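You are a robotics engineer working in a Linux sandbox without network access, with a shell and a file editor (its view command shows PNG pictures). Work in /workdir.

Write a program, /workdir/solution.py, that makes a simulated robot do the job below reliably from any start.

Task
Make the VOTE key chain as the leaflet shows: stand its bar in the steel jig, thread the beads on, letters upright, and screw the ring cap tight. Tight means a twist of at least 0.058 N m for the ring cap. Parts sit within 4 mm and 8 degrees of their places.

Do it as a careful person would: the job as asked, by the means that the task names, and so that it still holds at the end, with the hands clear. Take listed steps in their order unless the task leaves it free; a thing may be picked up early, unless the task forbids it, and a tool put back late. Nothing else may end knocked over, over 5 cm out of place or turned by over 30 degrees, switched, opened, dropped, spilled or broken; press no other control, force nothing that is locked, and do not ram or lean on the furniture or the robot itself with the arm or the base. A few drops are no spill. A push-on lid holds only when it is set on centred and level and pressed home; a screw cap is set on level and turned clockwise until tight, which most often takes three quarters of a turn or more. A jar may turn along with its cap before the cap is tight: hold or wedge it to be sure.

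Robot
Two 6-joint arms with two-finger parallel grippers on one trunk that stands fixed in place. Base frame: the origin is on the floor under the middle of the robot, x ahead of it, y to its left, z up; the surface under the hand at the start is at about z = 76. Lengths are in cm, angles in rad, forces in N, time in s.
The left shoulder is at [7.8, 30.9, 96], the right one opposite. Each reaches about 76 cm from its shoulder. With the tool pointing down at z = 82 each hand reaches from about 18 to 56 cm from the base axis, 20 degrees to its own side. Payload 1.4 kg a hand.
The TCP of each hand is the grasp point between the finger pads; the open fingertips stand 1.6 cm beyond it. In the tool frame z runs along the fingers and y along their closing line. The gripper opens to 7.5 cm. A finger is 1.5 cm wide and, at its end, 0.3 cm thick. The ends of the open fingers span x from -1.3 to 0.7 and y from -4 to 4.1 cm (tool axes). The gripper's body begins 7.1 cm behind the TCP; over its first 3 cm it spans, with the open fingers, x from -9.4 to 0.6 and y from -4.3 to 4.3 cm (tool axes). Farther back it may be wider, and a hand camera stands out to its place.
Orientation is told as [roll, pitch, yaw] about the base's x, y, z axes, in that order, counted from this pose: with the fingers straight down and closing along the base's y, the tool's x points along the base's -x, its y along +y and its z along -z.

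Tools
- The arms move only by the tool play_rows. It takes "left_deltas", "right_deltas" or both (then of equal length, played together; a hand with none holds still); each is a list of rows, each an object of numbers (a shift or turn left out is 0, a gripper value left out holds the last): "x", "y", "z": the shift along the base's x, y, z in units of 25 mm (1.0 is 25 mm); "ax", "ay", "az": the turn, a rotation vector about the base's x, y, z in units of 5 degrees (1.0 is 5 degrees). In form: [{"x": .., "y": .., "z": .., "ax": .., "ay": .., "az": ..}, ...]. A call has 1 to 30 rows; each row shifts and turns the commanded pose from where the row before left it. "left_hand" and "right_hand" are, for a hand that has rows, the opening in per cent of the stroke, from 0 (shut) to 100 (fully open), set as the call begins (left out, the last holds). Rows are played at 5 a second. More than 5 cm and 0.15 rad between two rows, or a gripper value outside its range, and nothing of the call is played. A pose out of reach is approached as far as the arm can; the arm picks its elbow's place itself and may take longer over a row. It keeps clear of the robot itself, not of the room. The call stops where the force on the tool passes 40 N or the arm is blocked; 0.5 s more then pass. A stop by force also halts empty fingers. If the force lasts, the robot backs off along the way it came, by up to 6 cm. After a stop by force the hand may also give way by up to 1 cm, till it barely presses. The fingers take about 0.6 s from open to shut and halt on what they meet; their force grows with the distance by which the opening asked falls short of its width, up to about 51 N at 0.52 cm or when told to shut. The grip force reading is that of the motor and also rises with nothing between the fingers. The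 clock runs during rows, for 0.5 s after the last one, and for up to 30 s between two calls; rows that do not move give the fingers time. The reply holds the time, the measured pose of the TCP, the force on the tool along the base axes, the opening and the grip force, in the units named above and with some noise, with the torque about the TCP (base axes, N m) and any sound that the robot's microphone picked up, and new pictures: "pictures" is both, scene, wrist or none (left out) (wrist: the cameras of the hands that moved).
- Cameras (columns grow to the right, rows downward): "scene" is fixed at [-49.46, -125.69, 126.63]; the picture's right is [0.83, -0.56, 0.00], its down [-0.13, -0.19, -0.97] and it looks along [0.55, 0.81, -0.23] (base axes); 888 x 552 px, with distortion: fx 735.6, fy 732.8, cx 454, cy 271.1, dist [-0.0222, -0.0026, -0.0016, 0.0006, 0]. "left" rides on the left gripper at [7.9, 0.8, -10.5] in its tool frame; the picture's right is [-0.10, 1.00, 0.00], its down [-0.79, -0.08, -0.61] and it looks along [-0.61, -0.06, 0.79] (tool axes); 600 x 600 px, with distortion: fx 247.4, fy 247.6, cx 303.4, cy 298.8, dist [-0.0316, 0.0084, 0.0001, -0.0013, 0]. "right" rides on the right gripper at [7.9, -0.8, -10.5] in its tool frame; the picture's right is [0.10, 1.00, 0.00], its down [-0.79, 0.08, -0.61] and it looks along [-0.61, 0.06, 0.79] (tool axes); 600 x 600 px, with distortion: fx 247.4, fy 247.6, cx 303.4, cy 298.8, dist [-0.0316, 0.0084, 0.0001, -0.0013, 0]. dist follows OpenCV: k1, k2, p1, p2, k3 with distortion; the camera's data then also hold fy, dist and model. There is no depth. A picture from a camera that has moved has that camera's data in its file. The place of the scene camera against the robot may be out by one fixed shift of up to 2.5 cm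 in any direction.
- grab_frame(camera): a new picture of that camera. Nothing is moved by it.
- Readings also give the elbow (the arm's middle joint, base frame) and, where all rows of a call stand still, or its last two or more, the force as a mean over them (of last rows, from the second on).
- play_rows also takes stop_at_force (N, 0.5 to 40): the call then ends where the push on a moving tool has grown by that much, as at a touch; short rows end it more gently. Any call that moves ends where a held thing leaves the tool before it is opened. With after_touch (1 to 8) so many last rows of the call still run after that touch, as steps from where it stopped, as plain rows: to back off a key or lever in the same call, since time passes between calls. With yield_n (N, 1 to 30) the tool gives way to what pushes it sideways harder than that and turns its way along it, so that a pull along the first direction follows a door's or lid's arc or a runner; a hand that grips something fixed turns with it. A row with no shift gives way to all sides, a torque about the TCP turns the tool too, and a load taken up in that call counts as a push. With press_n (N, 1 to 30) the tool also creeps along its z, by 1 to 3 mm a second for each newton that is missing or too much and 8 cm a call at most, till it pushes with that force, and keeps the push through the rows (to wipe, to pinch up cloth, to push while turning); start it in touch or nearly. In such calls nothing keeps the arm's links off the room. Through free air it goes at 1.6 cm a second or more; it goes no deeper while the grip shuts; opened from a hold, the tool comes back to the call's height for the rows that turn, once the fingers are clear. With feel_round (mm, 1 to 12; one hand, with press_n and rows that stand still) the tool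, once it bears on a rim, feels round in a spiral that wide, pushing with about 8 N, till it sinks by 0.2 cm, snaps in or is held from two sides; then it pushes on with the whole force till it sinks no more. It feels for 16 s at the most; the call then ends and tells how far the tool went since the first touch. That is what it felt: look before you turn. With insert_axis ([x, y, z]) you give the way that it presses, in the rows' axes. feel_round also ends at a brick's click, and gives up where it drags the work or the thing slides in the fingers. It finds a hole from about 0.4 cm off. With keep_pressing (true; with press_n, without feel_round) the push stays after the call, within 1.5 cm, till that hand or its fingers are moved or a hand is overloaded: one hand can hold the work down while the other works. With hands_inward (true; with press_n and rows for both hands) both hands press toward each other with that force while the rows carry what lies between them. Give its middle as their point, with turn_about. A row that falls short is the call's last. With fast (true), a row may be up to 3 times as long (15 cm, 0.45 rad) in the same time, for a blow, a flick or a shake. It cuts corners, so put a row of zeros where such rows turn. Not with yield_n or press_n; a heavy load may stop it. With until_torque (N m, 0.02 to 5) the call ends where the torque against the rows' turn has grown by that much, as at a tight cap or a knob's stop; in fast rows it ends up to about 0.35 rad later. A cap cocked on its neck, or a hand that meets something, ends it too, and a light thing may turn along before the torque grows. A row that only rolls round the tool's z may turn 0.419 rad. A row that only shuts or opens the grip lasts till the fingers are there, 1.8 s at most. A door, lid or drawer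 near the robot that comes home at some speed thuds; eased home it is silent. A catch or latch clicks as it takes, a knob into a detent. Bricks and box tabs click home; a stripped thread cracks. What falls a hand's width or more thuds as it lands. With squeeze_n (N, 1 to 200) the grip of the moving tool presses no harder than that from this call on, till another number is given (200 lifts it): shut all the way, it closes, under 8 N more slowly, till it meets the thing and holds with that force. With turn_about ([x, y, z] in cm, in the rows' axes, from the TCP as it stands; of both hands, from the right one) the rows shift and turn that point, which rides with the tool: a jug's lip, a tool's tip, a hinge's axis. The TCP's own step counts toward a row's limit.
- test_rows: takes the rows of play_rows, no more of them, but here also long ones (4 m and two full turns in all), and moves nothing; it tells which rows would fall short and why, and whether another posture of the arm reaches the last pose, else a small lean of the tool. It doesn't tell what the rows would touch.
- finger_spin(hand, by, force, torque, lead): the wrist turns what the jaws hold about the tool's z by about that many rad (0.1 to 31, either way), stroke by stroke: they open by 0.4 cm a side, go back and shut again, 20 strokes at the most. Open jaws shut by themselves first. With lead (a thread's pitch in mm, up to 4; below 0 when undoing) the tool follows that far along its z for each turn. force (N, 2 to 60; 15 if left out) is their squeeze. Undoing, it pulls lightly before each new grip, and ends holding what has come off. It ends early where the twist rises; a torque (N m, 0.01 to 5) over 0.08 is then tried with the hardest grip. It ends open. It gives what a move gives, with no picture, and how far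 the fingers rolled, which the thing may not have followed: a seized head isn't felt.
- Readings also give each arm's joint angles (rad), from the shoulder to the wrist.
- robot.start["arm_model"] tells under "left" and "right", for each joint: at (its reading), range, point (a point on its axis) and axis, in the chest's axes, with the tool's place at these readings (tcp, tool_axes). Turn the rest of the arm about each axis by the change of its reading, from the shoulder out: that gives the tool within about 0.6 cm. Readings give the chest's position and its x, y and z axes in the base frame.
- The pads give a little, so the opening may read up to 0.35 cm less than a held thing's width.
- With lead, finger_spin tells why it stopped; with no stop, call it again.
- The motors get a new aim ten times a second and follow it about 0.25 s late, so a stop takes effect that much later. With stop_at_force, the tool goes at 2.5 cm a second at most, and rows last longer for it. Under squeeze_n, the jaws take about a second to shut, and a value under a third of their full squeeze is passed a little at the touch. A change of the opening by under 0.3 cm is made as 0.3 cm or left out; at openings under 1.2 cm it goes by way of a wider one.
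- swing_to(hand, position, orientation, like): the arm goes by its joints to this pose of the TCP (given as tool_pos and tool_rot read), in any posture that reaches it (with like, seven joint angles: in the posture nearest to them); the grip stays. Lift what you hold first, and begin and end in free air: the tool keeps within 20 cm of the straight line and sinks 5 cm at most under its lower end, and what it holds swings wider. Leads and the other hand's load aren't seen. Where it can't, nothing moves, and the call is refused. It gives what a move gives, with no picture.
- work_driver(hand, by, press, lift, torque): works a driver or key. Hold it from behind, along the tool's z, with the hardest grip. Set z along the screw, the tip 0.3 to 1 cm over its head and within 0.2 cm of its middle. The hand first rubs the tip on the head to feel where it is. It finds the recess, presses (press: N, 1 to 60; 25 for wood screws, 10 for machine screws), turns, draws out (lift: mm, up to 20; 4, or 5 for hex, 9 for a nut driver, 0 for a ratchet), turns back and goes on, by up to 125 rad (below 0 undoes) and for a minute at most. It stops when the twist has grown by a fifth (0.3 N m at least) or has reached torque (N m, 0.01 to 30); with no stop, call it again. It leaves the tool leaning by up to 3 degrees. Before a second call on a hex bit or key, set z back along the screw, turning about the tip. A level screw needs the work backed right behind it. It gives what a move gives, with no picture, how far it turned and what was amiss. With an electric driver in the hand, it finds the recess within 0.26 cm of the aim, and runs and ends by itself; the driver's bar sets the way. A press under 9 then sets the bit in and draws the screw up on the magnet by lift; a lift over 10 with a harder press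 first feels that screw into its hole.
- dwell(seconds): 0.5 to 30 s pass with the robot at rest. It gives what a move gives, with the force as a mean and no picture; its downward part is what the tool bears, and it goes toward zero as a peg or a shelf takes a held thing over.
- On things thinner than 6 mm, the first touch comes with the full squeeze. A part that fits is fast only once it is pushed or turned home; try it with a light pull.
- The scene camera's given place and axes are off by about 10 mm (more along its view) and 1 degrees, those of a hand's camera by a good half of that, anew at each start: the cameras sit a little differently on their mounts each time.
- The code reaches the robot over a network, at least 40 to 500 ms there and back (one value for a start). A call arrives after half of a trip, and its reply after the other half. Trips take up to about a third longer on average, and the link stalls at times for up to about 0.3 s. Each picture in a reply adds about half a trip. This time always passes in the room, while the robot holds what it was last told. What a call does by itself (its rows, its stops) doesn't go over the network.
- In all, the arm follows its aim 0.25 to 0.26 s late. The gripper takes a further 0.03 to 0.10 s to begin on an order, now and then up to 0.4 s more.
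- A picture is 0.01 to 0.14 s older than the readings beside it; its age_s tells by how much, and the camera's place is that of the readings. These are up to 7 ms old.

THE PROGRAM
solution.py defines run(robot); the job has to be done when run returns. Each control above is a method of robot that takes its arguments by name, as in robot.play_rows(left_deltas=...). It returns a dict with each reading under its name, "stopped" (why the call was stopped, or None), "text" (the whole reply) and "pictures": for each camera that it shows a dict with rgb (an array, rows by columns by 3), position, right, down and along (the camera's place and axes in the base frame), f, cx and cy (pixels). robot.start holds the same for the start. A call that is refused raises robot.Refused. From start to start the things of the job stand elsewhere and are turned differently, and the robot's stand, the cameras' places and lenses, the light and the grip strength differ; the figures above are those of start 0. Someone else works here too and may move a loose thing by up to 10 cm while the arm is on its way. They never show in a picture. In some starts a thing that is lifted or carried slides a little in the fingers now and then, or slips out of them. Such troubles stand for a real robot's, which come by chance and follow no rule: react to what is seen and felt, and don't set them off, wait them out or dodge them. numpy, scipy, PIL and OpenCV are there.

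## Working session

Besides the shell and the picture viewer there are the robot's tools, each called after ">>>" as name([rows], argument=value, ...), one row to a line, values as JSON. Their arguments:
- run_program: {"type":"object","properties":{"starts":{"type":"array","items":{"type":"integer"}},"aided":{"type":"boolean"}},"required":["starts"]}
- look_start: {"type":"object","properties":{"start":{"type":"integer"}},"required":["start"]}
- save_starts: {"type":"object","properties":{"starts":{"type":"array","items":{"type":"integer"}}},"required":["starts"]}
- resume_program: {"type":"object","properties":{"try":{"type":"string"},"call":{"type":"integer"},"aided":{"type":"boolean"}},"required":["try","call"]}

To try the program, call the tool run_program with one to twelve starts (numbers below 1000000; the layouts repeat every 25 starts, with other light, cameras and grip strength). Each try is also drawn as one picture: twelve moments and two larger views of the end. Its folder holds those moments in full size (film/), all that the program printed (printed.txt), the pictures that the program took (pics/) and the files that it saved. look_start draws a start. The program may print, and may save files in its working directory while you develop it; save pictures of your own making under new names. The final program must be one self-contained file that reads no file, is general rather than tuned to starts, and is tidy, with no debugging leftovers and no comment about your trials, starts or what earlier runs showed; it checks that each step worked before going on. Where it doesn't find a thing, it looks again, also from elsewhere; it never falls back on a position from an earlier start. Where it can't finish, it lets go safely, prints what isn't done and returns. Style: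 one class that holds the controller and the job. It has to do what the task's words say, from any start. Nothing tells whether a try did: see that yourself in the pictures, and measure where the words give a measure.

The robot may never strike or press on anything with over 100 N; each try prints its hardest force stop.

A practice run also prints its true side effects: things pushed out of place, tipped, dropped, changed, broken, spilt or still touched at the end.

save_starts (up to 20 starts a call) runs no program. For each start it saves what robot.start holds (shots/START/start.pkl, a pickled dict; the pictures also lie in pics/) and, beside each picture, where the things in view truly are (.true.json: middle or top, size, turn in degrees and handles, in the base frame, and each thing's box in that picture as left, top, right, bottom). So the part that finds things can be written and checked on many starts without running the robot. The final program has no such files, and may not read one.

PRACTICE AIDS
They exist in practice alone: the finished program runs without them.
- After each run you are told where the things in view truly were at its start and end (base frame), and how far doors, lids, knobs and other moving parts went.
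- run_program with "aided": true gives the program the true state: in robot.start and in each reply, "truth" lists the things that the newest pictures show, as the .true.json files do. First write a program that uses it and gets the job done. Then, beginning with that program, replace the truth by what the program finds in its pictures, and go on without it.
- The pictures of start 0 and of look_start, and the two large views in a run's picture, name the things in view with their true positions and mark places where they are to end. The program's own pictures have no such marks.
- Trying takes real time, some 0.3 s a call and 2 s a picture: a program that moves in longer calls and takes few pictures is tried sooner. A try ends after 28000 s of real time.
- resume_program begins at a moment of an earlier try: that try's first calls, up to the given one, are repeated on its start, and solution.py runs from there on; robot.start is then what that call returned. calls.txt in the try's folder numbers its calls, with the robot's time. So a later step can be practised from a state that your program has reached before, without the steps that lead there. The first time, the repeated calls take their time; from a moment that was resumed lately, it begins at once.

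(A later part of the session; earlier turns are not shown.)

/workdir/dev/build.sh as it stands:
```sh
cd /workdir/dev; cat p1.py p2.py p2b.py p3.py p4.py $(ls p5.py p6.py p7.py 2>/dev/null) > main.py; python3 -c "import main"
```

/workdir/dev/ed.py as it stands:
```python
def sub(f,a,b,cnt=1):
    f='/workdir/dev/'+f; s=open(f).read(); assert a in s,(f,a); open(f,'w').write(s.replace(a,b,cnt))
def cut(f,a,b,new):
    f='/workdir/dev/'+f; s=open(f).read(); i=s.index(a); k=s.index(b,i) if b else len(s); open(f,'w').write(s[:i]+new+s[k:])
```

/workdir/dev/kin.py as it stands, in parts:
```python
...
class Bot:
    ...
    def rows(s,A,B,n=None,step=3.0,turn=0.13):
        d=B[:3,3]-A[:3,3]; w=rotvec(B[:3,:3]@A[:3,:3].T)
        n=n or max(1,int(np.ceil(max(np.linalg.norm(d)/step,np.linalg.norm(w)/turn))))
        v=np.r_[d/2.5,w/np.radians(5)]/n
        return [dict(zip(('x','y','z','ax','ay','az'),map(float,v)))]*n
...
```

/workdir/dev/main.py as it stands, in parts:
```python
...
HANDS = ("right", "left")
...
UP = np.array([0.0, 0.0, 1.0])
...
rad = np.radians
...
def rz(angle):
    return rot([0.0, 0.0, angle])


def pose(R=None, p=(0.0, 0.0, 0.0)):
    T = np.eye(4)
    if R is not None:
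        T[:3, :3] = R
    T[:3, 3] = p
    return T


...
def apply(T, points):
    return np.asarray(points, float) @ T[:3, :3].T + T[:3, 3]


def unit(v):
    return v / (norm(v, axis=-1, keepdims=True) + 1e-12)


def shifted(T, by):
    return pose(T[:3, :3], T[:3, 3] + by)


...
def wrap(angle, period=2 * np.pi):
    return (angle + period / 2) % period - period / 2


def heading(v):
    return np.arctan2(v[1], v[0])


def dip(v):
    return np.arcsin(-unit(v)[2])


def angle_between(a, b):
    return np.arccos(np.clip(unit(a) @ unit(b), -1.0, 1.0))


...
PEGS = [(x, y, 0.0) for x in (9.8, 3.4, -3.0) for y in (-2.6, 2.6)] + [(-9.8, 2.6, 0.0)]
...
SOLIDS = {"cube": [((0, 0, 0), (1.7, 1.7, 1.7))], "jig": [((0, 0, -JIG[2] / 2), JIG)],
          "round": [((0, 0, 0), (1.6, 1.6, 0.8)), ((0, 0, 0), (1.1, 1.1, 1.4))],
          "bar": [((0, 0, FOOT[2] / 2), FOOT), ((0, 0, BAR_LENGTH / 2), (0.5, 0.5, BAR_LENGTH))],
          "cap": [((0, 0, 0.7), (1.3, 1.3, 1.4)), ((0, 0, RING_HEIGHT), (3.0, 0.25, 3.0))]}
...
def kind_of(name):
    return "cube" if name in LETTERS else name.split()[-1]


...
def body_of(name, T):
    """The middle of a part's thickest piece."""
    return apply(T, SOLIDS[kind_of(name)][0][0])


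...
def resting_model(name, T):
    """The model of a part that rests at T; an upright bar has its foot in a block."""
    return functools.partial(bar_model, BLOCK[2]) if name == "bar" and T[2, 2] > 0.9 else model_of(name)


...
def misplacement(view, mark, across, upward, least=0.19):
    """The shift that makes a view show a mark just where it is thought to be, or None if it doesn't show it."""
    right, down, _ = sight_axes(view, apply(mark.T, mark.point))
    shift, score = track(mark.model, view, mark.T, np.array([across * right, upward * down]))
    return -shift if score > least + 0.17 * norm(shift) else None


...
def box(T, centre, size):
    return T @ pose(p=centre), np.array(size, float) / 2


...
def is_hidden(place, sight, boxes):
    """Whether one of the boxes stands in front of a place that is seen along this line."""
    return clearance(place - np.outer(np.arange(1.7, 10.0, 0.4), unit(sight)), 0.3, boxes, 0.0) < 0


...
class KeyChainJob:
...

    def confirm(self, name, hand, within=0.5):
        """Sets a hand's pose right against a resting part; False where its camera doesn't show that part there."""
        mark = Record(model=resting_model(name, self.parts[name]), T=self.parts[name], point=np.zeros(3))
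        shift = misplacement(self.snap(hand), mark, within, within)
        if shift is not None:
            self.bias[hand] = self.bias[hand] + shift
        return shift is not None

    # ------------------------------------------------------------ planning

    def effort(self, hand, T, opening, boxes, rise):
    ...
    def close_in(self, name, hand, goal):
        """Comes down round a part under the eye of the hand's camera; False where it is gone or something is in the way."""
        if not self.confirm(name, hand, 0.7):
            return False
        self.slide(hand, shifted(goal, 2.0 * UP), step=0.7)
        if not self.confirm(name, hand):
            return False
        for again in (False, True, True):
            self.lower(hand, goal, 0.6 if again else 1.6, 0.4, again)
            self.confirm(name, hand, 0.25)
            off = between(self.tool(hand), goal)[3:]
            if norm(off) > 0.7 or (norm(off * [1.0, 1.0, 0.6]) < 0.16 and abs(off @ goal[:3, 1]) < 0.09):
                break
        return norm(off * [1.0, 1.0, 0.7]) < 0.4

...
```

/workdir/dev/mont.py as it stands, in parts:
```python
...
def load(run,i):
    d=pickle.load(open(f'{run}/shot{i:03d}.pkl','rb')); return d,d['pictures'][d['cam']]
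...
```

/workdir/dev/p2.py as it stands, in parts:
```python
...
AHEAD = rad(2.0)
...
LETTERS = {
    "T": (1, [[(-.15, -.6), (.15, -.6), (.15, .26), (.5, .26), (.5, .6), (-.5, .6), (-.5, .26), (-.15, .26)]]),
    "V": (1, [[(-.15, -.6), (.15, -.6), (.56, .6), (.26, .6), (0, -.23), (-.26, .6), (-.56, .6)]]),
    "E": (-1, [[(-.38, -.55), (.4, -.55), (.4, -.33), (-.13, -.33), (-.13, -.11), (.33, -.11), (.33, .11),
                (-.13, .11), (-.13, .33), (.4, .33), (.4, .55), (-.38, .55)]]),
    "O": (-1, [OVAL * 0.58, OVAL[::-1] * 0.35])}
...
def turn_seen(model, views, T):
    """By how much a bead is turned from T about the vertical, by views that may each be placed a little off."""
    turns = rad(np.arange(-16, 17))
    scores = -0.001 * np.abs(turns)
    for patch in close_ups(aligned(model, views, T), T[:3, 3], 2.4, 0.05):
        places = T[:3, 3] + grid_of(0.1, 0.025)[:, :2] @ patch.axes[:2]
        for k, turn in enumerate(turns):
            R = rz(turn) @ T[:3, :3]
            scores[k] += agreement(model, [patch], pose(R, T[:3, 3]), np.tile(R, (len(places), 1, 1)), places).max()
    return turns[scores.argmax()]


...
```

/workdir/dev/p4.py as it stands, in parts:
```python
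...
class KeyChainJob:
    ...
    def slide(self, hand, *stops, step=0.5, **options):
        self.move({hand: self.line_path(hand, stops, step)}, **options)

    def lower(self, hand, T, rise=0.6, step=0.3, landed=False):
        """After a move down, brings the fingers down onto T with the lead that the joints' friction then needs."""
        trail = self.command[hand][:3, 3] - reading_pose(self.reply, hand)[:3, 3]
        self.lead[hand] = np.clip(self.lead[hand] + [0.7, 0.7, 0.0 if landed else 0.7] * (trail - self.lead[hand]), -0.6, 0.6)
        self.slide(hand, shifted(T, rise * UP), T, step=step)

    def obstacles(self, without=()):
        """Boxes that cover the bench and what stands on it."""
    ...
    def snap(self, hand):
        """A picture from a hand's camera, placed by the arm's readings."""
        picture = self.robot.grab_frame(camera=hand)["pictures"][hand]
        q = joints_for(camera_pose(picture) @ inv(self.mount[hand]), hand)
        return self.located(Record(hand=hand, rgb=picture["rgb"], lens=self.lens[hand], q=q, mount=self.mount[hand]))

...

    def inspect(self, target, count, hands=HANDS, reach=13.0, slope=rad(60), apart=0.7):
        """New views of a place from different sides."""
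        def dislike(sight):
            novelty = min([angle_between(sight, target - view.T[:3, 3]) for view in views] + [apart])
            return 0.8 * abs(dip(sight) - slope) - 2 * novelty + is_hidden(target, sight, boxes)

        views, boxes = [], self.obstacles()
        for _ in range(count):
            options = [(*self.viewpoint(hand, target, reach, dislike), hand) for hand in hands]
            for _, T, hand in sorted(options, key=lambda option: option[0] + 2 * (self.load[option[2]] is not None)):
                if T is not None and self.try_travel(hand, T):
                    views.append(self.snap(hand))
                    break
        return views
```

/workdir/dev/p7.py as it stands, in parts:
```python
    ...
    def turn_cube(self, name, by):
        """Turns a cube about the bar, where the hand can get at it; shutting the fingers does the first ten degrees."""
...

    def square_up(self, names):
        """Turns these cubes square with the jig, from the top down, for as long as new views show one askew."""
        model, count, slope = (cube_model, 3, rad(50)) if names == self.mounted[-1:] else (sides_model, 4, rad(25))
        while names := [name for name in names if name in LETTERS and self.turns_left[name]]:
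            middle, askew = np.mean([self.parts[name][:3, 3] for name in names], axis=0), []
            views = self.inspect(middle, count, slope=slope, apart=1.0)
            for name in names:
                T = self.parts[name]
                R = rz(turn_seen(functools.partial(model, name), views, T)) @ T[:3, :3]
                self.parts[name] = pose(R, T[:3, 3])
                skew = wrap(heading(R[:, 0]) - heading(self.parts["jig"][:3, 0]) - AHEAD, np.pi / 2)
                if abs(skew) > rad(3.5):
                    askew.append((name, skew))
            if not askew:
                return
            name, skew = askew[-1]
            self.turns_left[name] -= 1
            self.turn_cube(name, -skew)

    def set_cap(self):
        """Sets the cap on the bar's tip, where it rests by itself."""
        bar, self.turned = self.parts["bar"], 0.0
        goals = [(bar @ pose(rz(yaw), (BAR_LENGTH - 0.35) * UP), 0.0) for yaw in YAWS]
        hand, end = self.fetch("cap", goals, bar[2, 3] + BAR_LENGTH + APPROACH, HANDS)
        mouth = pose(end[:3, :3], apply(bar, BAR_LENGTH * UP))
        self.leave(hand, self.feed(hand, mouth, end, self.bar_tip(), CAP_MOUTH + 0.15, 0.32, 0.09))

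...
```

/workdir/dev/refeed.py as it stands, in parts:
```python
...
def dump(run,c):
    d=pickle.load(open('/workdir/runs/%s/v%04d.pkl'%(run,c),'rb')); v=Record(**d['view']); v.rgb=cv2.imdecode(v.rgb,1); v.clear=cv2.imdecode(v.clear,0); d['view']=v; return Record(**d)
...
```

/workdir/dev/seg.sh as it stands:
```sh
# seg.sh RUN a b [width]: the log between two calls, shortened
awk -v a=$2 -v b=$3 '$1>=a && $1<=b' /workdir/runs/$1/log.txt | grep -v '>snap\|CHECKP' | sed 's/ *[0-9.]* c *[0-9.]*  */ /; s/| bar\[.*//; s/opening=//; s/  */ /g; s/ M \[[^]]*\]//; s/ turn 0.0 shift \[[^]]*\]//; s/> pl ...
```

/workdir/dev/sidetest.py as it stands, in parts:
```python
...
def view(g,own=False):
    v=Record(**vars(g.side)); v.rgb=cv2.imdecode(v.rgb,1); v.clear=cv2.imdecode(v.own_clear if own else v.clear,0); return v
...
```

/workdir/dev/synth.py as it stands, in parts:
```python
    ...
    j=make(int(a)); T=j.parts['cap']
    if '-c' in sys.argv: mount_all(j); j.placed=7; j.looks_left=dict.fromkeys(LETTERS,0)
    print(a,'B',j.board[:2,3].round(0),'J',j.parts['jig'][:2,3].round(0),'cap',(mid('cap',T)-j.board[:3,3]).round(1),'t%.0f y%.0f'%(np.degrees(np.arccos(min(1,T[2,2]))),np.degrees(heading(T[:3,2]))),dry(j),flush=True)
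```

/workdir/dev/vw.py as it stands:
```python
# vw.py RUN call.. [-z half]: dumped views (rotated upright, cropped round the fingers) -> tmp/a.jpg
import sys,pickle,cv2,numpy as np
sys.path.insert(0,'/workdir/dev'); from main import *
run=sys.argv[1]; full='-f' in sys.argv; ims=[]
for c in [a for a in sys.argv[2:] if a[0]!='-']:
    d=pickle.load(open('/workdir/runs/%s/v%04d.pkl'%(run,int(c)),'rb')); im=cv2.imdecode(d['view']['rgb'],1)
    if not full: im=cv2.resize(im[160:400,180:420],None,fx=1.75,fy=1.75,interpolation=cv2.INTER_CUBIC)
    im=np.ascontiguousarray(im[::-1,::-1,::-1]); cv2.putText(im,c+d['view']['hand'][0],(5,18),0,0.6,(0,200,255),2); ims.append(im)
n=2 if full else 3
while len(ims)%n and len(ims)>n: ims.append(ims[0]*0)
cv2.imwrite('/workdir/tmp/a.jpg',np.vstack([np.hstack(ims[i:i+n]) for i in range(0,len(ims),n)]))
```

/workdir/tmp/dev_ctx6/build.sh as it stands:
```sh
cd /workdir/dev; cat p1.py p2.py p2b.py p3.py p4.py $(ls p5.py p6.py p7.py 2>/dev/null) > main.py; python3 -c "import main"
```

```bash
cd /workdir; sed -i 's/looks_left/turns_left/' dev/synth.py; cat > tmp/sq.py <<'E'
import sys,re,pickle,glob
sys.path.insert(0,'/workdir/dev'); from main import *
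run=sys.argv[1]
for l in open('/workdir/runs/%s/log.txt'%run,errors='ignore'):
    if 'turn_cube' in l or '!!' in l:
        c=int(l.split()[0]); 
        try: d=pickle.load(open('/workdir/runs/%s/v%04d.pkl'%(run,c),'rb'))
        except FileNotFoundError: print(l); continue
        print(c,l.split()[-2],'by %.0f'%(57.3*float(l.split()[-1])),[(t['name'].split()[1],(t['yaw']+45)%90-45) for t in d['truth'] if 'bead' in t['name'] and len(t['name'].split()[1])==1])
E
./py tmp/sq.py 044_start121
```

```text
532 V by -9 [('e', 2.0), ('t', 2.0), ('o', 3.0), ('v', 11.0)]
555 V by -4 [('e', 2.0), ('t', 2.0), ('o', 3.0), ('v', 2.0)]
580 O by -4 [('e', 2.0), ('t', 2.0), ('o', 4.0), ('v', 2.0)]
606 E by -9 [('e', 2.0), ('t', 2.0), ('o', 2.0), ('v', 2.0)]
627 V by 6 [('e', -7.0), ('t', -7.0), ('o', -7.0), ('v', -8.0)]
648 O by 5 [('e', -6.0), ('t', -5.0), ('o', -3.0), ('v', 2.0)]
669 T by 6 [('e', -6.0), ('t', -4.0), ('o', 2.0), ('v', 3.0)]
692 V by -5 [('e', -6.0), ('t', 2.0), ('o', 0.0), ('v', 5.0)]
717 E by 8 [('e', -5.0), ('t', 3.0), ('o', 0.0), ('v', 2.0)]
738 V by -5 [('e', 2.0), ('t', 0.0), ('o', 4.0), ('v', 7.0)]
763 V by -4 [('e', 2.0), ('t', 0.0), ('o', 4.0), ('v', 2.0)]
786 O by -5 [('e', 2.0), ('t', 0.0), ('o', 4.0), ('v', 2.0)]
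810 T by 18 [('e', 2.0), ('t', 0.0), ('o', 2.0), ('v', 2.0)]
831 V by -5 [('e', 18.0), ('t', 22.0), ('o', 21.0), ('v', 22.0)]
854 T by -17 [('e', 12.0), ('t', 16.0), ('o', 5.0), ('v', 2.0)]
875 V by 4 [('e', 2.0), ('t', 2.0), ('o', 3.0), ('v', 0.0)]
896 V by -4 [('e', 2.0), ('t', 2.0), ('o', 3.0), ('v', 2.0)]
922 O by -14 [('e', 2.0), ('t', 2.0), ('o', 3.0), ('v', 2.0)]
943 V by 8 [('e', -1.0), ('t', -3.0), ('o', -11.0), ('v', -11.0)]
964 V by -4 [('e', -1.0), ('t', -2.0), ('o', -10.0), ('v', 3.0)]
989 V by -4 [('e', 0.0), ('t', -1.0), ('o', 0.0), ('v', 2.0)]
1010 T by 6 [('e', 0.0), ('t', -1.0), ('o', 0.0), ('v', 2.0)]
```

```bash
cd /workdir; cat > tmp/sq2.py <<'E'
import sys,re,pickle,glob
sys.path.insert(0,'/workdir/dev'); from main import *
np.set_printoptions(suppress=True,precision=1,linewidth=200)
def load(run):
    out=[]
    for f in sorted(glob.glob('/workdir/runs/%s/v*.pkl'%run)):
        d=pickle.load(open(f,'rb')); v=Record(**d['view'])
        if d['load']['right'] is not None or 'last round' not in d['mounted']: continue
        s=d['parts']['O'][:3,3]-v.T[:3,3]
        if norm(apply(inv(d['tools'][v.hand]),d['parts']['O'][:3,3])[1:2])<0.3 and abs(d['widths'][v.hand]-2.9)<0.2 and norm((d['tools'][v.hand][:2,3]-d['parts']['O'][:2,3]))<1.2: continue
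        v.rgb=cv2.imdecode(v.rgb,1); v.clear=cv2.imdecode(v.clear,0)
        Y={t['name'].split()[1].upper():t['yaw'] for t in d['truth'] if 'yaw' in t}
        if all(k in Y for k in ('E','T','O','V','JIG')): out.append((int(f[-8:-4]),v,d['parts'],{k:(Y[k]-Y['JIG']+45)%90-45 for k in 'ETOV'}))
    return out
def square(parts,n):
    T=parts[n]; return pose(rz(-wrap(heading(T[:3,0])-heading(parts['jig'][:3,0])-AHEAD,np.pi/2))@T[:3,:3],T[:3,3])
if __name__=='__main__':
    D=load('044_start121'); pickle.dump(D,open('/workdir/tmp/sq.pkl','wb')); rows=[]
    for c,v,parts,Y in D:
        if max(map(abs,Y.values()))>14: continue
        s=parts['O'][:3,3]-v.T[:3,3]; az=np.degrees(wrap(heading(s)-heading(parts['jig'][:3,0]),np.pi/2))
        rows.append([az,np.degrees(dip(s)),norm(s),v.hand=='left']+[np.degrees(turn_seen(functools.partial(sides_model,n),[v],square(parts,n)))+2-Y[n] for n in 'ETOV'])
    R=np.array(rows); print(len(R))
    for key in sorted(set(zip(np.round(R[:,0]/4),R[:,3]))):
        m=(np.round(R[:,0]/4)==key[0])&(R[:,3]==key[1]); print(m.sum(),R[m,:4].mean(0),'mean',R[m,4:].mean(0),'sd',R[m,4:].std(0))
E
time ./py tmp/sq2.py
```

```text
90
19 [-38.8  24.6  12.8   0. ] mean [ 0.3  0.1 -0.3  0.2] sd [0.8 0.9 0.7 0.7]
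3 [-37.2  16.3  15.2   0. ] mean [ 0.  -0.3 -0.   0. ] sd [0.8 0.9 0.8 0. ]
1 [-23.7  24.   12.4   0. ] mean [1. 1. 0. 0.] sd [0. 0. 0. 0.]
18 [-8.1 25.3 12.6  0. ] mean [-0.6 -1.3 -2.5 -2.8] sd [1.8 2.7 5.3 3.5]
1 [-6.  18.4 17.6  0. ] mean [ 2. -1.  7. 10.] sd [0. 0. 0. 0.]
1 [-1.4  2.3 17.4  0. ] mean [9. 1. 0. 2.] sd [0. 0. 0. 0.]
13 [ 5.2 27.2 12.6  0. ] mean [ 0.5  1.5  1.5 -0.4] sd [1.9 4.6 3.5 2.9]
10 [ 6.6 27.1 12.5  0. ] mean [2.7 2.4 2.4 2.3] sd [2.8 2.4 4.  2.1]
17 [21.  24.4 13.1  0. ] mean [1.9 3.6 2.8 6.1] sd [1.3 2.1 5.8 4.3]
3 [22.4 24.8 12.9  0. ] mean [3.  6.  1.7 5. ] sd [0.8 1.4 1.2 0.8]
4 [35.9 24.4 12.5  0. ] mean [ 0.2 -0.8 -1.  -0.8] sd [0.8 1.6 0.7 0.8]
real	0m18.146s
user	0m17.820s
sys	0m0.551s
```

```bash
cd /workdir/dev; cat > e25.py <<'E'
from ed import *
sub('p4.py','''    def inspect(self, target, count, hands=HANDS, reach=13.0, slope=rad(60), apart=0.7):
        """New views of a place from different sides."""
        def dislike(sight):
            novelty = min([angle_between(sight, target - view.T[:3, 3]) for view in views] + [apart])
            return 0.8 * abs(dip(sight) - slope) - 2 * novelty + is_hidden(target, sight, boxes)
''','''    def inspect(self, target, count, hands=HANDS, reach=13.0, slope=rad(60), apart=0.7, corner=None):
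        """New views of a place from different sides; given the heading of a square's corner, views onto its corners."""
        def dislike(sight):
            novelty = min([angle_between(sight, target - view.T[:3, 3]) for view in views] + [apart])
            askance = 0.0 if corner is None else abs(wrap(heading(sight) - corner, np.pi / 2))
            return 0.8 * abs(dip(sight) - slope) - 2 * novelty + 4 * askance + is_hidden(target, sight, boxes)
''')
cut('p7.py','    def square_up(self','    def set_cap(self','''    def square_up(self, names):
        """Turns these cubes square with the jig, from the top down, for as long as new views show one askew."""
        square = heading(self.parts["jig"][:3, 0]) + AHEAD
        while names := [name for name in names if name in LETTERS and self.turns_left[name]]:
            middle, askew = np.mean([self.parts[name][:3, 3] for name in names], axis=0), []
            views = self.inspect(middle, 3, slope=rad(25), apart=0.4, corner=square + np.pi / 4)
            for name in names:
                T = self.parts[name]
                R = rz(turn_seen(functools.partial(sides_model, name), views, T)) @ T[:3, :3]
                self.parts[name] = pose(R, T[:3, 3])
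                if abs(skew := wrap(heading(R[:, 0]) - square, np.pi / 2)) > rad(3.2):
                    askew.append((name, skew))
            if not askew:
                return
            name, skew = askew[-1]
            self.turns_left[name] -= 1
            self.turn_cube(name, -skew)

''')
sub('p2.py','turns = rad(np.arange(-16, 17))','turns = rad(np.arange(-25, 26))')
E
PYTHONPATH=/workdir/dev python3 e25.py && bash build.sh
```

```text
(no output)
```

>>> resume_program(try="040_start121", call=522, aided=true)

```text
start 121: the program ran to its end; ended at 1468 s after 288 calls; force stops 0; side effects: none; picture: runs/045_start121/film.png
truly, at the start (base frame, cm): beading jig middle [52.5, -25.0, 77.1], turned -90.0 degrees; key chain bar middle [53.6, -13.8, 83.2], turned -90.0 degrees; round bead middle [54.5, -8.9, 77.5], turned 150.0 degrees; gold e bead middle [44.6, -5.2, 76.8], turned -69.0 degrees; red t bead middle [49.0, 9.2, 77.3], turned 128.0 degrees; silver o bead middle [55.7, 3.0, 77.6], turned -30.0 degrees; blue v bead middle [55.3, 10.8, 76.8], turned -108.0 degrees; round bead middle [50.4, -6.5, 77.5], turned 95.0 degrees; ring cap middle [51.5, 4.5, 77.3], turned -94.0 degrees; bead board middle [51.0, -4.0, 77.0], turned -90.0 degrees; stir stick middle [53.4, 48.2, 76.1], turned -94.0 degrees; stir stick middle [56.6, 49.0, 76.1], turned -89.0 degrees; key chain leaflet middle [65.3, -12.8, 90.5], turned -90.0 degrees; stir stick middle [59.8, 48.2, 76.1], turned -92.0 degrees; stir stick middle [63.0, 49.0, 76.1], turned -87.0 degrees
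truly, at the end (base frame, cm): beading jig middle [52.5, -25.0, 77.1], turned -90.0 degrees; key chain bar middle [52.5, -25.0, 83.2], turned -90.0 degrees; round bead middle [52.5, -25.0, 79.9], turned -135.0 degrees; gold e bead middle [52.5, -24.9, 81.4], turned -1.0 degrees; red t bead middle [52.5, -25.0, 83.1], turned 2.0 degrees; silver o bead middle [52.5, -25.0, 84.8], turned -88.0 degrees; blue v bead middle [52.5, -25.0, 86.5], turned -177.0 degrees; round bead middle [52.5, -24.9, 88.1], turned 117.0 degrees; ring cap middle [51.6, 4.1, 77.3], turned -95.0 degrees; key chain leaflet middle [65.3, -12.8, 90.5], turned -90.0 degrees; bead board middle [51.1, -4.3, 77.0], turned -90.0 degrees; stir stick middle [53.4, 48.2, 76.1], turned -94.0 degrees; stir stick middle [56.6, 49.0, 76.1], turned -89.0 degrees; stir stick middle [59.8, 48.2, 76.1], turned -92.0 degrees; block mould middle [83.0, -43.5, 77.3], turned -86.0 degrees; stir stick middle [63.0, 49.0, 76.1], turned -87.0 degrees
truly, parts that move: charm mould right edge turns from 0 (shut) to 80 (open) degrees: -0 at the start, -0 to -0 on the way, -0 at the end; kitchen scale tare button slides from 0 (shut) to 2 (open) mm: -0 at the start, -0 to -0 on the way, -0 at the end; charm mould left edge turns from 0 (shut) to 80 (open) degrees: 0 at the start, 0 to 0 on the way, 0 at the end; letter mould right edge turns from 0 (shut) to 80 (open) degrees: 0 at the start, 0 to 0 on the way, 0 at the end
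first {'E': 2.0, 'T': 2.0, 'O': 2.0, 'V': 2.0, 'jig': 0.0} left {'T': 4, 'V': 3, 'E': 4, 'O': 4} 552
upset E -9 {'E': -8.0, 'T': -8.0, 'O': -6.0, 'V': -7.0, 'jig': 0.0} left {'T': 4, 'V': 4, 'E': 4, 'O': 4} 565
mended {'E': 2.0, 'T': 1.0, 'O': -1.0, 'V': -1.0, 'jig': 0.0} left {'T': 3, 'V': 3, 'E': 3, 'O': 3} 646
upset T 18 {'E': 11.0, 'T': 19.0, 'O': 19.0, 'V': 18.0, 'jig': 0.0} left {'T': 4, 'V': 4, 'E': 4, 'O': 4} 663
mended {'E': -1.0, 'T': 2.0, 'O': 2.0, 'V': 2.0, 'jig': 0.0} left {'T': 3, 'V': 3, 'E': 4, 'O': 3} 732
upset O -14 {'E': -7.0, 'T': -12.0, 'O': -11.0, 'V': -11.0, 'jig': 0.0} left {'T': 4, 'V': 4, 'E': 4, 'O': 4} 745
mended {'E': -1.0, 'T': 2.0, 'O': 2.0, 'V': 3.0, 'jig': 0.0} left {'T': 3, 'V': 3, 'E': 4, 'O': 3} 810
calls 810 t 1466 cpu 50
```

```bash
cd /workdir; ./py tmp/sq.py 045_start121
```

```text
529 V by -9 [('e', 2.0), ('t', 2.0), ('o', 3.0), ('v', 11.0)]
552 E by -9 [('e', 2.0), ('t', 2.0), ('o', 2.0), ('v', 2.0)]
571 V by 9 [('e', -8.0), ('t', -8.0), ('o', -6.0), ('v', -7.0)]
589 O by 8 [('e', -7.0), ('t', -7.0), ('o', -5.0), ('v', 2.0)]
607 T by 3 [('e', -5.0), ('t', -1.0), ('o', 2.0), ('v', 3.0)]
627 E by 7 [('e', -5.0), ('t', 2.0), ('o', 2.0), ('v', 3.0)]
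646 T by 18 [('e', 2.0), ('t', 1.0), ('o', -1.0), ('v', -1.0)]
669 V by -14 [('e', 11.0), ('t', 19.0), ('o', 19.0), ('v', 18.0)]
687 O by -7 [('e', 11.0), ('t', 18.0), ('o', 4.0), ('v', 2.0)]
709 T by -4 [('e', -2.0), ('t', 1.0), ('o', 2.0), ('v', 2.0)]
732 O by -14 [('e', -1.0), ('t', 2.0), ('o', 2.0), ('v', 2.0)]
751 V by 10 [('e', -7.0), ('t', -12.0), ('o', -11.0), ('v', -11.0)]
771 O by 4 [('e', -6.0), ('t', -11.0), ('o', -2.0), ('v', 2.0)]
791 T by 4 [('e', -2.0), ('t', -1.0), ('o', 2.0), ('v', 3.0)]
```

```bash
cd /workdir; grep -a '!!' runs/040_start1*/log.txt | cut -c1-200; bash dev/seg.sh 040_start121 145 153 200; echo; bash dev/seg.sh 040_start121 288 304 200
```

```text
runs/040_start112/log.txt: 137  305.4 c121.9    !! RuntimeError('the E could not be taken where it was') @ thread>fetch>pick>take_hold
runs/040_start121/log.txt: 151  335.5 c128.2    !! RuntimeError('the first round could not be taken where it was') @ thread>fetch>pick>take_hold
runs/040_start121/log.txt: 302  621.8 c211.0    !! RuntimeError("the T isn't in the fingers as it should be") @ thread>fetch>pick>see_load
 145 check_seated bar ({hand=right},{hand=left})
 145 TRUTH jig[ 52.5 -25. 77.1] y-90.0 t0 err[-0. -0.9 0. ] dyaw1 tilt0 
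 145 thread first round
 145 fetch first round list144 92.30
 145 plan first round list144 92.30 set True
 145 = plan {key=(right,(waist,31)) grasp={key=(waist,31) 3.00 cost=0.00} to=[[ 51.49 -26.9 80.15] z[-0. 0. 1.]] final=True}
 145 pick first round right {key=(waist,31) 3.00 cost=0.00}
 145 take_hold first round right {key=(waist,31) 3.00 cost=0.00} 4.50 35.00
 145 park left
 146 l 25 p [29.06 42.38 96.75] tr [-2 1 1] F [-0.4 0.2 0.7] w 7.5 0.0 
 147 r 16 {'right_hand': 40.0} p [53.9 -7.76 83.3 ] tr [ 0 0 -2] F [-3.3 -2.6 1.3] w 3.01 0.1 
 147 close_in first round right [[ 53.35 -10.27 78.37] z[ 0.63 -0.48 -0.61]]
 147 confirm first round right 0.70
 148 fit ov141 round_model r s=0.45 rda [-1.17 0.14 -0. ]
 148 truth first round[54.5 -8.9 77.5] y150.0 t0 err[-0.1 0. 0.2] dyaw9 tilt0 
 149 r 4 p [53.97 -7.96 80.73] tr [ 0 0 -1] F [-3.2 -3.1 2. ] w 3.01 0.1 
 149 confirm first round right
 150 fit ov142 round_model r s=0.10 rda [-0.32 1.57 -0. ]
 150 = confirm False
 150 truth first round[54.5 -8.9 77.5] y150.0 t0 err[-0.1 0. 0.2] dyaw9 tilt0 
 150 = close_in False
 151 r 6 p [53.97 -7.97 82.91] tr [ 0 -1 3] F [ 1. 1.2 -1.8] w 3.01 0.1 
 151 !! RuntimeError('the first round could not be taken where it was') @ thread>fetch>pick>take_hold
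 151 recover
 151 survey
 151 scan

 288 fit ov175 cube_model('E',) r s=0.59 rda [ 0.08 -0.16 0. ]
 288 fit ov176 cube_model('E',) r s=0.52 rda [-0.51 -0.25 0. ]
 288 fit ov177 cube_model('E',) r s=0.47 rda [-0.08 -0. -0. ]
 288 TRUTH jig[ 52.5 -25. 77.1] y-90.0 t0 err[ 0. -1. 0.] dyaw-0 tilt0 
 288 thread T
 288 fetch T list12 92.45
 288 plan T list12 92.45 set True
 288 = plan {key=(right,(letters,31)) grasp={key=(letters,31) 2.90 cost=0.00} to=[[ 51.53 -26.95 83.4 ] z[0. 0. 1.]] final=True}
 288 pick T right {key=(letters,31) 2.90 cost=0.00}
 288 take_hold T right {key=(letters,31) 2.90 cost=0.00} 4.50 35.00
 289 r 22 {'right_hand': 38.67} p [48.13 9.96 83.08] tr [0 0 0] F [-1.8 -1.3 1.6] w 2.94 0.2 
 289 close_in T right [[48.5 7.57 78.23] z[ 0.66 0.07 -0.75]]
 289 confirm T right 0.70
 290 fit ov178 cube_model('T',) r s=0.51 rda [-1.89 -0.3 -0. ]
 290 truth T[49. 9.3 77.3] y128.0 t29 err[-0.1 0.3 0.1] dyaw-8 tilt29 
 291 r 4 p [48.13 9.85 80.81] tr [ 1 1 -2] F [-0.4 0.1 1.5] w 2.94 0.0 
 291 confirm T right
 292 fit ov179 cube_model('T',) r s=0.52 rda [-0.22 -0.63 0. ]
 292 truth T[49. 9.3 77.3] y128.0 t29 err[-0.1 0.3 0.1] dyaw-8 tilt29 
 293 r 6 p [48.51 10.02 78.94] tr [-2 -1 -5] F [ 0.4 -0.3 0.8] w 2.94 0.0 
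 293 confirm T right 0.25
 294 fit ov180 cube_model('T',) r s=0.15 rda [-0.47 -0.48 -0. ]
 294 = confirm False
 294 truth T[49.2 9.5 76.9] y169.0 t90 err[-2.2 -1.6 4.1] dyaw41 tilt29 
 295 r 4 p [48.43 9.95 78.78] tr [-3 -2 -3] F [-2.3 -2.5 5.1] w 2.94 0.1 
 295 confirm T right 0.25
 296 fit ov181 cube_model('T',) r s=0.18 rda [0.57 0.31 0. ]
 296 = confirm False
 296 truth T[49.2 9.5 76.9] y173.0 t90 err[-2.2 -1.6 4.1] dyaw37 tilt29 
 297 r 4 p [48.31 9.91 78.77] tr [-3 -2 -3] F [-4.8 -4.6 4.1] w 2.94 0.1 
 297 confirm T right 0.25
 298 fit ov182 cube_model('T',) r s=0.20 rda [-0.37 -0.68 -0. ]
 298 truth T[49.2 9.5 76.9] y-80.0 t90 err[-2.2 -1.6 4.1] dyaw20 tilt29 
 298 = close_in True
 299 r 1 {'squeeze_n': 5.0, 'right_hand': 0.0} p [48.29 9.91 78.7 ] tr [-3 -2 -2] F [-4.1 -4.3 3. ] w 2.14 4.2 
 300 r 1 {'squeeze_n': 35.0, 'right_hand': 0.0} p [48.23 9.83 78.57] tr [-2 -1 -1] F [-3.2 -3.7 1.5] w 1.67 34.7 
 301 r 6 p [47.97 9.67 81.09] tr [0 0 3] F [ 0.2 1.1 -2.5] w 1.67 34.9 
 301 see_load right
 302 fit ov183 cube_model('T',) r s=0.15 rda [-0.36 2.99 -0. ]
 302 !! RuntimeError("the T isn't in the fingers as it should be") @ thread>fetch>pick>see_load
 302 recover
 302 survey
 302 scan
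```

```bash
cd /workdir; cat > dev/moved.py <<'E'
# moved.py RUN: when things that are not held moved, by the truth in the dumped views
import sys,pickle,glob,numpy as np
sys.path.insert(0,'/workdir/dev'); from main import *
for run in sys.argv[1:]:
    last={}
    for f in sorted(glob.glob('/workdir/runs/%s/v*.pkl'%run)):
        d=pickle.load(open(f,'rb')); c=int(f[-8:-4])
        for t in d['truth']:
            if t['name'] in('bead board','key chain leaflet','beading jig'):
                p=np.r_[t['centre'][:2],t.get('yaw',0)/10]
                if t['name'] in last and norm(p-last[t['name']][1])>0.15: print(run,t['name'],'calls',last[t['name']][0],c,np.round(p-last[t['name']][1],1))
                last[t['name']]=(c,p)
E
./py dev/moved.py 040_start121 040_start108 040_start112 040_start100 040_start119 040_start120
```

```text
040_start121 bead board calls 292 294 [ 0.  -0.2  0. ]
040_start121 bead board calls 530 534 [0.1 0.3 0. ]
040_start108 bead board calls 316 320 [-0.1 -0.2  0. ]
040_start108 bead board calls 392 396 [ 0.1 -0.2  0. ]
```

```bash
cd /workdir; ./py dev/vw.py 040_start121 148 150 290 292 294 302; bash dev/seg.sh 040_start108 306 324 200; echo; bash dev/seg.sh 040_start108 386 400 200; echo;  bash dev/seg.sh 040_start112 128 138 200; echo; bash dev/seg.sh 040_start121 524 536 200
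```

```text
 306 l 12 p [44.34 -9.73 93.07] tr [ 1 -2 5] F [ 5.6 -2.1 -0.2] w 2.67 0.1 
 307 park left
 308 l 21 p [31.11 42.02 97.34] tr [-1 0 -2] F [1.7 1.3 1.2] w 2.67 0.0 
 309 r 19 p [45.61 -0.95 90.87] tr [ 1 -1 -2] F [-1.4 -0.6 1.3] w 2.67 0.0 
 310 fit ov206 cube_model('O',) l s=0.54 rda [ 1.67 -0.92 0. ]
 310 fit ov207 cube_model('O',) l s=0.49 rda [ 0.24 0.67 -0. ]
 310 fit ov208 cube_model('O',) r s=0.51 rda [ 1.16 0.92 -0. ]
 310 TRUTH jig[45.4 -7.4 77.1] y2.0 t0 err[ 0.1 -0.9 0. ] dyaw-0 tilt0 
 310 thread V
 310 fetch V list4 92.45
 310 plan V list4 92.45 set True
 310 = plan {key=(right,(letters,28)) grasp={key=(letters,28) 2.90 cost=0.00} to=[[44.37 -7.41 86.8 ] z[ 0. -0. 1.]] final=True}
 310 pick V right {key=(letters,28) 2.90 cost=0.00}
 310 take_hold V right {key=(letters,28) 2.90 cost=0.00} 4.50 35.00
 311 r 16 {'right_hand': 38.67} p [39.47 15.54 83.46] tr [ 0 -1 0] F [-3.5 -5.4 -0.3] w 2.96 0.0 
 311 close_in V right [[38.96 14.59 78.43] z[ 0.02 0.21 -0.98]]
 311 confirm V right 0.70
 312 fit ov209 cube_model('V',) r s=0.56 rda [ 0.72 -2.19 0. ]
 312 truth V[40.1 14.7 77.3] y144.0 t28 err[-0.6 -0.2 -0.1] dyaw3 tilt26 
 313 r 4 p [39.52 15.31 80.79] tr [1 0 0] F [2.5 3.2 0.1] w 2.96 0.1 
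 313 confirm V right
 314 fit ov210 cube_model('V',) r s=0.53 rda [-0.42 -0.32 0. ]
 314 truth V[40.1 14.7 77.3] y144.0 t28 err[-0.6 -0.2 -0.1] dyaw3 tilt26 
 315 r 7 p [39.57 15.44 78.82] tr [1 0 0] F [-0.9 -1.1 2.3] w 2.96 0.0 
 315 confirm V right 0.25
 316 fit ov211 cube_model('V',) r s=0.49 rda [ 0.11 0.37 -0. ]
 316 truth V[40.1 14.7 77.3] y144.0 t28 err[-0.6 -0.2 -0.1] dyaw3 tilt26 
 316 = close_in True
 317 r 1 {'squeeze_n': 5.0, 'right_hand': 0.0} p [39.8 15.65 78.93] tr [-1 -3 -1] F [-4.2 -5.4 2.1] w 1.68 5.8 
 318 r 1 {'squeeze_n': 35.0, 'right_hand': 0.0} p [39.84 15.64 78.93] tr [-1 -2 -1] F [-4.6 -4.9 1.4] w 1.65 28.6 
 319 r 7 p [39.98 15.66 81.75] tr [-1 -1 2] F [-4.4 -4.1 -0.4] w 1.65 29.0 
 319 see_load right
 320 fit ov212 cube_model('V',) r s=0.55 rda [-0.52 3.49 -0. ]
 320 = see_load {hand=right}
 320 truth V[40.2 15.2 80.1] y140.0 t33 err[-0.8 -0.1 3. ] dyaw6 tilt27 
 320 = fetch (right,[[44.37 -7.41 86.8 ] z[ 0. -0. 1.]])
 320 feed right [[44.37 -7.41 90.45] z[ 0. -0. 1.]] [[44.37 -7.41 86.8 ] z[ 0. -0. 1.]] {} 1.10 0.60 0.14
 321 r 12 p [45.31 -7.9 92.99] tr [2 0 1] F [-1.6 -1.2 -1.8] w 1.65 28.8 
 321 post_observer right [44.37 -7.41 90.6 ] ([[44.4 -8.12 91.19] z[-0.03 0.5 -0.87]],[[44.4 -8.12 93.19] z[-0.03 0.5 -0.87]],[[44.4 -8.12 87.54] z[-0.03 0.5 -0.87]])
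 322 l 18 p [36.61 -2.26 94.63] tr [ 1 -1 1] F [-0.1 0. 1.9] w 2.67 0.1 
 323 r 4 p [45.28 -7.9 92.08] tr [0 1 0] F [ 3.3 2. -0.7] w 1.65 28.3 
 323 sight_load right {} True
 323 see_load right
 324 fit ov213 cube_model('V',) r s=0.57 rda [ 0.98 -0.83 0. ]
 324 = see_load {hand=right}
 324 truth V[45.3 -7.8 91.1] y94.0 t8 err[-0.1 1.3 1.8] dyaw-0 tilt0 

 386 check_seated last round ({hand=right},{hand=left})
 386 TRUTH jig[45.4 -7.4 77.1] y2.0 t0 err[ 0.1 -0.9 0. ] dyaw-0 tilt0 
 386 set_cap
 386 fetch cap list24 91.60 (right,left)
 386 plan cap list24 91.60 set True
 386 = plan {key=(left,(barrel,12,7)) grasp={key=(barrel,12,7) 2.48 cost=0.00} to=[[41. 27. 76.7] z[ 0. 1. -0.02]] final=False}
 386 pick cap left {key=(barrel,12,7) 2.48 cost=0.00}
 386 take_hold cap left {key=(barrel,12,7) 2.48 cost=0.00} 4.50 35.00
 387 l 18 {'left_hand': 33.07} p [49.57 16.71 83.55] tr [-3 0 -1] F [-5.1 0.3 0.1] w 2.67 0.0 
 387 close_in cap left [[48.14 16.97 78.74] z[ 0.16 -0.04 -0.99]]
 387 confirm cap left 0.70
 388 fit ov242 cap_model l s=0.54 rda [-0.87 -1.74 0.19]
 388 truth cap[47.8 15.8 77.3] y-59.0 t97 err[0.8 2.3 0.6] dyaw0 tilt97 
 389 l 4 p [49.3 16.65 81.09] tr [-1 -1 -3] F [0.4 0.4 0.4] w 2.67 0.0 
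 389 confirm cap left
 390 fit ov243 cap_model l s=0.52 rda [-0.63 -0.73 0.09]
 390 truth cap[47.8 15.8 77.3] y-59.0 t97 err[0.8 2.3 0.6] dyaw0 tilt97 
 391 l 7 p [49.09 16.42 78.8 ] tr [ 0 -1 -2] F [-4.4 2. 1.1] w 2.67 0.3 
 391 confirm cap left 0.25
 392 fit ov244 cap_model l s=0.52 rda [-0.21 -0.26 0.03]
 392 truth cap[47.8 15.8 77.3] y-59.0 t97 err[0.8 2.3 0.6] dyaw0 tilt97 
 392 = close_in True
 393 l 1 {'squeeze_n': 5.0, 'left_hand': 0.0} p [49.1 16.3 78.78] tr [ 0 0 -2] F [-2.3 1.2 1.5] w 1.22 8.1 
 394 l 1 {'squeeze_n': 35.0, 'left_hand': 0.0} p [49.11 16.33 78.78] tr [-1 0 -2] F [-0.5 1.1 2.1] w 1.16 27.3 
 395 l 6 p [49.03 16.29 81.58] tr [0 0 0] F [ 4.7 -1.1 -2.2] w 1.16 27.2 
 395 see_load left
 396 fit ov245 cap_model l s=0.41 rda [ 0.62 -0.98 0.08]
 396 = see_load {hand=left}
 396 truth cap[47.5 15.7 80. ] y-59.0 t99 err[2.4 3. 0.7] dyaw0 tilt97 
 396 put_down left [[41. 27. 76.7] z[ 0. 1. -0.02]]
 397 l 17 p [41.45 26.92 80.72] tr [1 0 0] F [ 3.2 -1.4 -0.5] w 1.16 27.3 
 398 l 3 p [41.63 27.18 79.55] tr [ 0 0 -2] F [ 1.1 -1.2 1. ] w 1.16 26.7 
 398 see_load left False
 399 fit ov246 cap_model l s=0.40 rda [ 0.26 -0. -0. ]
 399 = see_load {hand=left}
 399 truth cap[41.9 29. 78.5] y-179.0 t92 err[ 0.3 0.3 -1.3] dyaw0 tilt91 
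 400 l 7 p [41.62 27.24 77.97] tr [ 0 0 -3] F [0.1 0.8 1.5] w 1.16 27.2 
 400 let_go left [[41. 27. 76.7] z[ 0. 1. -0.02]]

 128 l 9 p [ 43.79 -26.08 90.11] tr [0 1 0] F [-2.2 4.9 0.5] w 7.5 0.1 
 129 park left
 130 l 25 p [30.44 41.48 96.8 ] tr [-4 -1 0] F [2.7 1.6 1.3] w 7.5 0.1 
 131 r 9 p [ 41.68 -29.4 83.43] tr [ 2 2 -2] F [-0.1 -1. 1.8] w 2.7 0.1 
 133 r 11 p [ 43.72 -31.93 83.64] tr [0 0 1] F [-2.9 1.7 -0.3] w 2.7 0.0 
 134 TRUTH jig[ 45.2 -28.7 77.1] y100.0 t0 err[ 0. -0.4 0. ] dyaw-0 tilt0 
 134 thread E
 134 fetch E list12 92.45
 134 plan E list12 92.45 set True
 134 = plan {key=(right,(letters,15)) grasp={key=(letters,15) 2.90 cost=0.00} to=[[ 40. -19. 76.85] z[-0.5 0.87 0. ]] final=False}
 134 pick E right {key=(letters,15) 2.90 cost=0.00}
 134 take_hold E right {key=(letters,15) 2.90 cost=0.00} 4.50 35.00
 135 r 13 {'right_hand': 38.67} p [ 38.87 -16.31 81.83] tr [0 0 1] F [1.3 0. 2. ] w 3.01 0.0 
 135 close_in E right [[ 39.7 -15.68 78.03] z[ 0.34 0.18 -0.92]]
 135 confirm E right 0.70
 136 fit ov160 cube_model('E',) r s=0.07 rda [-1.59 1.31 0. ]
 136 = confirm False
 136 truth E[ 41.1 -21.1 76.9] y-65.0 t90 err[-19.8 52.6 0.3] dyaw3 tilt90 
 136 = close_in False
 137 r 1 p [ 38.86 -16.31 81.82] tr [0 0 1] F [ 0.4 -0.3 1.1] w 3.01 0.0 
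 137 !! RuntimeError('the E could not be taken where it was') @ thread>fetch>pick>take_hold
 137 recover
 137 survey
 137 scan

 524 r 1 {'right_hand': 33.07} p [ 52.37 -24.93 94.11] tr [-1 1 0] F [4. 0.2 0.7] w 2.42 0.0 
 525 r 15 {'right_hand': 33.07} p [52.91 4.73 84.29] tr [ 1 0 -4] F [2.8 2.3 0.8] w 2.42 0.1 
 525 close_in cap right [[52.95 2.1 78.74] z[ 0.38 0.09 -0.92]]
 525 confirm cap right 0.70
 526 fit ov243 cap_model r s=0.44 rda [-0.59 1.46 -0.15]
 526 truth cap[51.6 4.1 77.3] y-95.0 t97 err[0.2 1.4 1.1] dyaw-0 tilt96 
 527 r 4 p [53.33 4.36 81.82] tr [ 0 1 -4] F [-0.2 -0.2 1.5] w 2.42 0.1 
 527 confirm cap right
 528 fit ov244 cap_model r s=0.43 rda [-0.83 -0.32 0.02]
 528 truth cap[51.6 4.1 77.3] y-95.0 t97 err[0.2 1.4 1.1] dyaw-0 tilt96 
 529 r 6 p [53.34 4.46 79.48] tr [-1 0 -4] F [6.3 3.6 6.3] w 2.42 0.1 
 529 confirm cap right 0.25
 530 fit ov245 cap_model r s=0.43 rda [ 0.88 -0.78 0.09]
 530 truth cap[51.6 4.1 77.3] y-95.0 t97 err[0.2 1.4 1.1] dyaw-0 tilt96 
 530 = close_in True
 531 r 1 {'squeeze_n': 5.0, 'right_hand': 0.0} p [53.36 4.42 79.39] tr [-1 0 -3] F [1.2 0.9 4.3] w 1.24 7.4 
 532 r 1 {'squeeze_n': 35.0, 'right_hand': 0.0} p [53.37 4.41 79.39] tr [-1 1 -3] F [4.1 1.8 4.2] w 1.18 32.0 
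 533 r 7 p [53.49 4.52 82.34] tr [-2 -1 -3] F [-7. -5.4 -1. ] w 1.18 31.6 
 533 see_load right
 534 fit ov246 cap_model r s=0.35 rda [ 0.52 1.17 -0.09]
 534 = see_load {hand=right}
 534 truth cap[51.8 4.1 80.3] y-94.0 t94 err[0.1 2.3 1.4] dyaw-1 tilt97 
 534 put_down right [[ 44. -34. 76.8] z[-0. -0.99 -0.14]]
 535 r 23 p [ 45.03 -34.1 80.83] tr [2 4 1] F [-4.7 1.2 1. ] w 1.18 31.6 
 536 r 4 p [ 45.04 -33.96 79.42] tr [1 3 0] F [-1.7 0. 0.4] w 1.18 31.1 
 536 see_load right False
```

View /workdir/tmp/a.jpg

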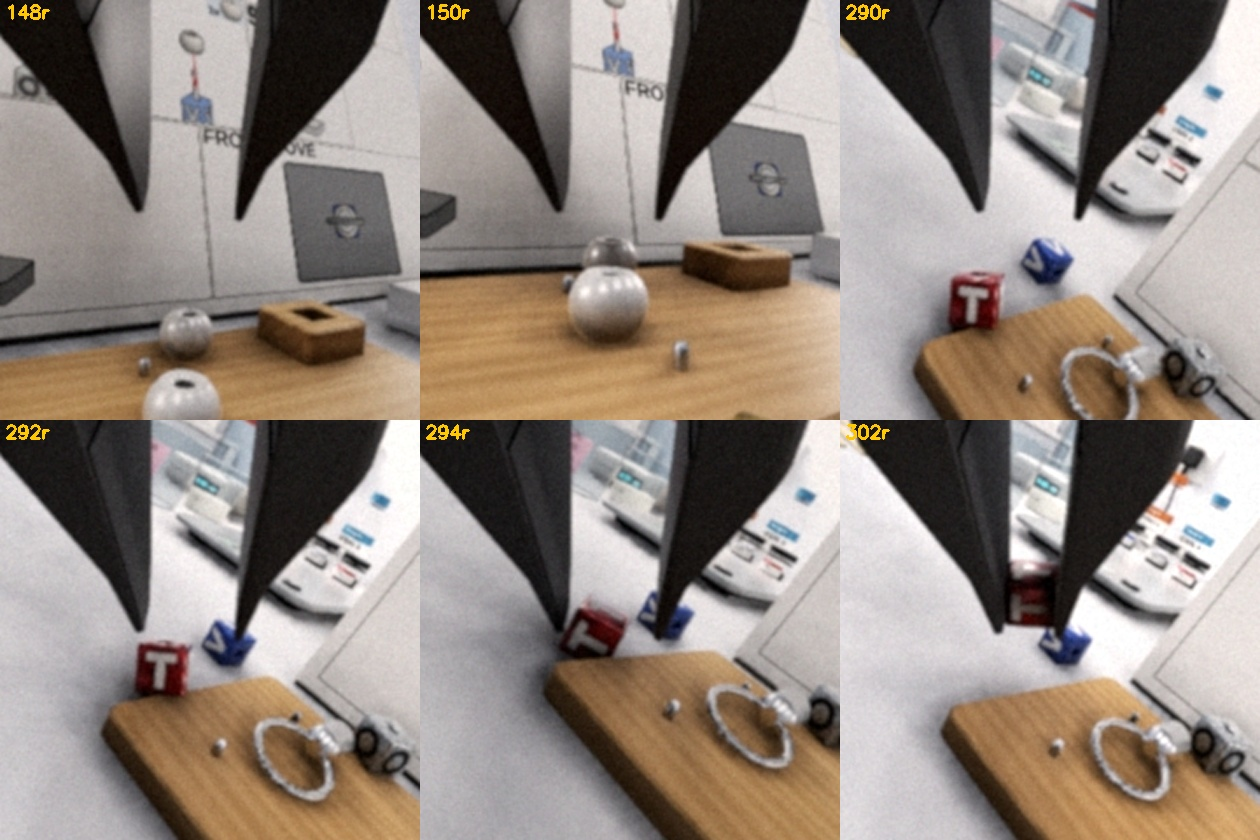

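```bash
cd /workdir/dev; cat > e26.py <<'E'
from ed import *
sub('p4.py','''    def lower(self, hand, T, rise=0.6, step=0.3, landed=False):''','''    def lower(self, hand, T, rise=0.6, step=0.3, landed=False, up=UP):''')
sub('p4.py','self.slide(hand, shifted(T, rise * UP), T, step=step)','self.slide(hand, shifted(T, rise * up), T, step=step)')
sub('p6.py','''        self.slide(hand, shifted(goal, 2.0 * UP), step=0.7)
''','''        # The way down runs along the fingers' faces, so that neither brushes a part that leans.
        up = unit(UP - goal[2, 1] * goal[:3, 1])
        self.slide(hand, shifted(goal, 2.0 * up), step=0.7)
''')
sub('p6.py','self.lower(hand, goal, 0.6 if again else 1.6, 0.4, again)','self.lower(hand, goal, 0.6 if again else 1.6, 0.4, again, up)')
cut('p5.py','    def confirm(self',None,'''    def confirm(self, name, hand, within=0.5):
        """Sets a hand's pose right against a resting part; False where its camera should show that part and doesn't."""
        T, view = self.parts[name], self.snap(hand)
        shift = misplacement(view, Record(model=resting_model(name, T), T=T, point=np.zeros(3)), within, within)
        if shift is None:
            return is_hidden(body_of(name, T), body_of(name, T) - view.T[:3, 3], self.obstacles([name])[5 + len(PEGS):])
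        self.bias[hand] = self.bias[hand] + shift
        return True

''')
E
tail -12 p5.py | cat -A | tail -4; PYTHONPATH=/workdir/dev python3 e26.py && bash build.sh; tail -14 p5.py; cd ..; cat > tmp/t.py <<'E'
import sys,pickle; sys.path.insert(0,'/workdir/dev')
from main import *
for c in (148,150,292):
    d=pickle.load(open('/workdir/runs/040_start121/v%04d.pkl'%c,'rb')); n='first round' if c<200 else 'T'; P=d['parts']
    boxes=[box(T,*s) for m,T in P.items() if m!=n for s in SOLIDS[kind_of(m)]]
    print(c,is_hidden(P[n][:3,3],P[n][:3,3]-d['view']['T'][:3,3],boxes),'roll',np.degrees(np.arcsin(d['tools']['right'][2,1])))
E
./py tmp/t.py
```

```text
        shift = misplacement(self.snap(hand), mark, within, within)$
        if shift is not None:$
            self.bias[hand] = self.bias[hand] + shift$
        return shift is not None$
        if len(views) > 1:
            T = search(kind, views, place)[0]
            find = self.recognise([kind], aligned(model_of(name), views, T), body_of(name, T))
            self.enter(find, {"cube": 0.35, "round": 0.18}.get(kind_of(name), 0.26))

    def confirm(self, name, hand, within=0.5):
        """Sets a hand's pose right against a resting part; False where its camera should show that part and doesn't."""
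        T, view = self.parts[name], self.snap(hand)
        shift = misplacement(view, Record(model=resting_model(name, T), T=T, point=np.zeros(3)), within, within)
        if shift is None:
            return is_hidden(body_of(name, T), body_of(name, T) - view.T[:3, 3], self.obstacles([name])[5 + len(PEGS):])
        self.bias[hand] = self.bias[hand] + shift
        return True

148 False roll -0.48359298250747945
150 True roll -0.18831410198819162
292 False roll -24.149574704823287
```

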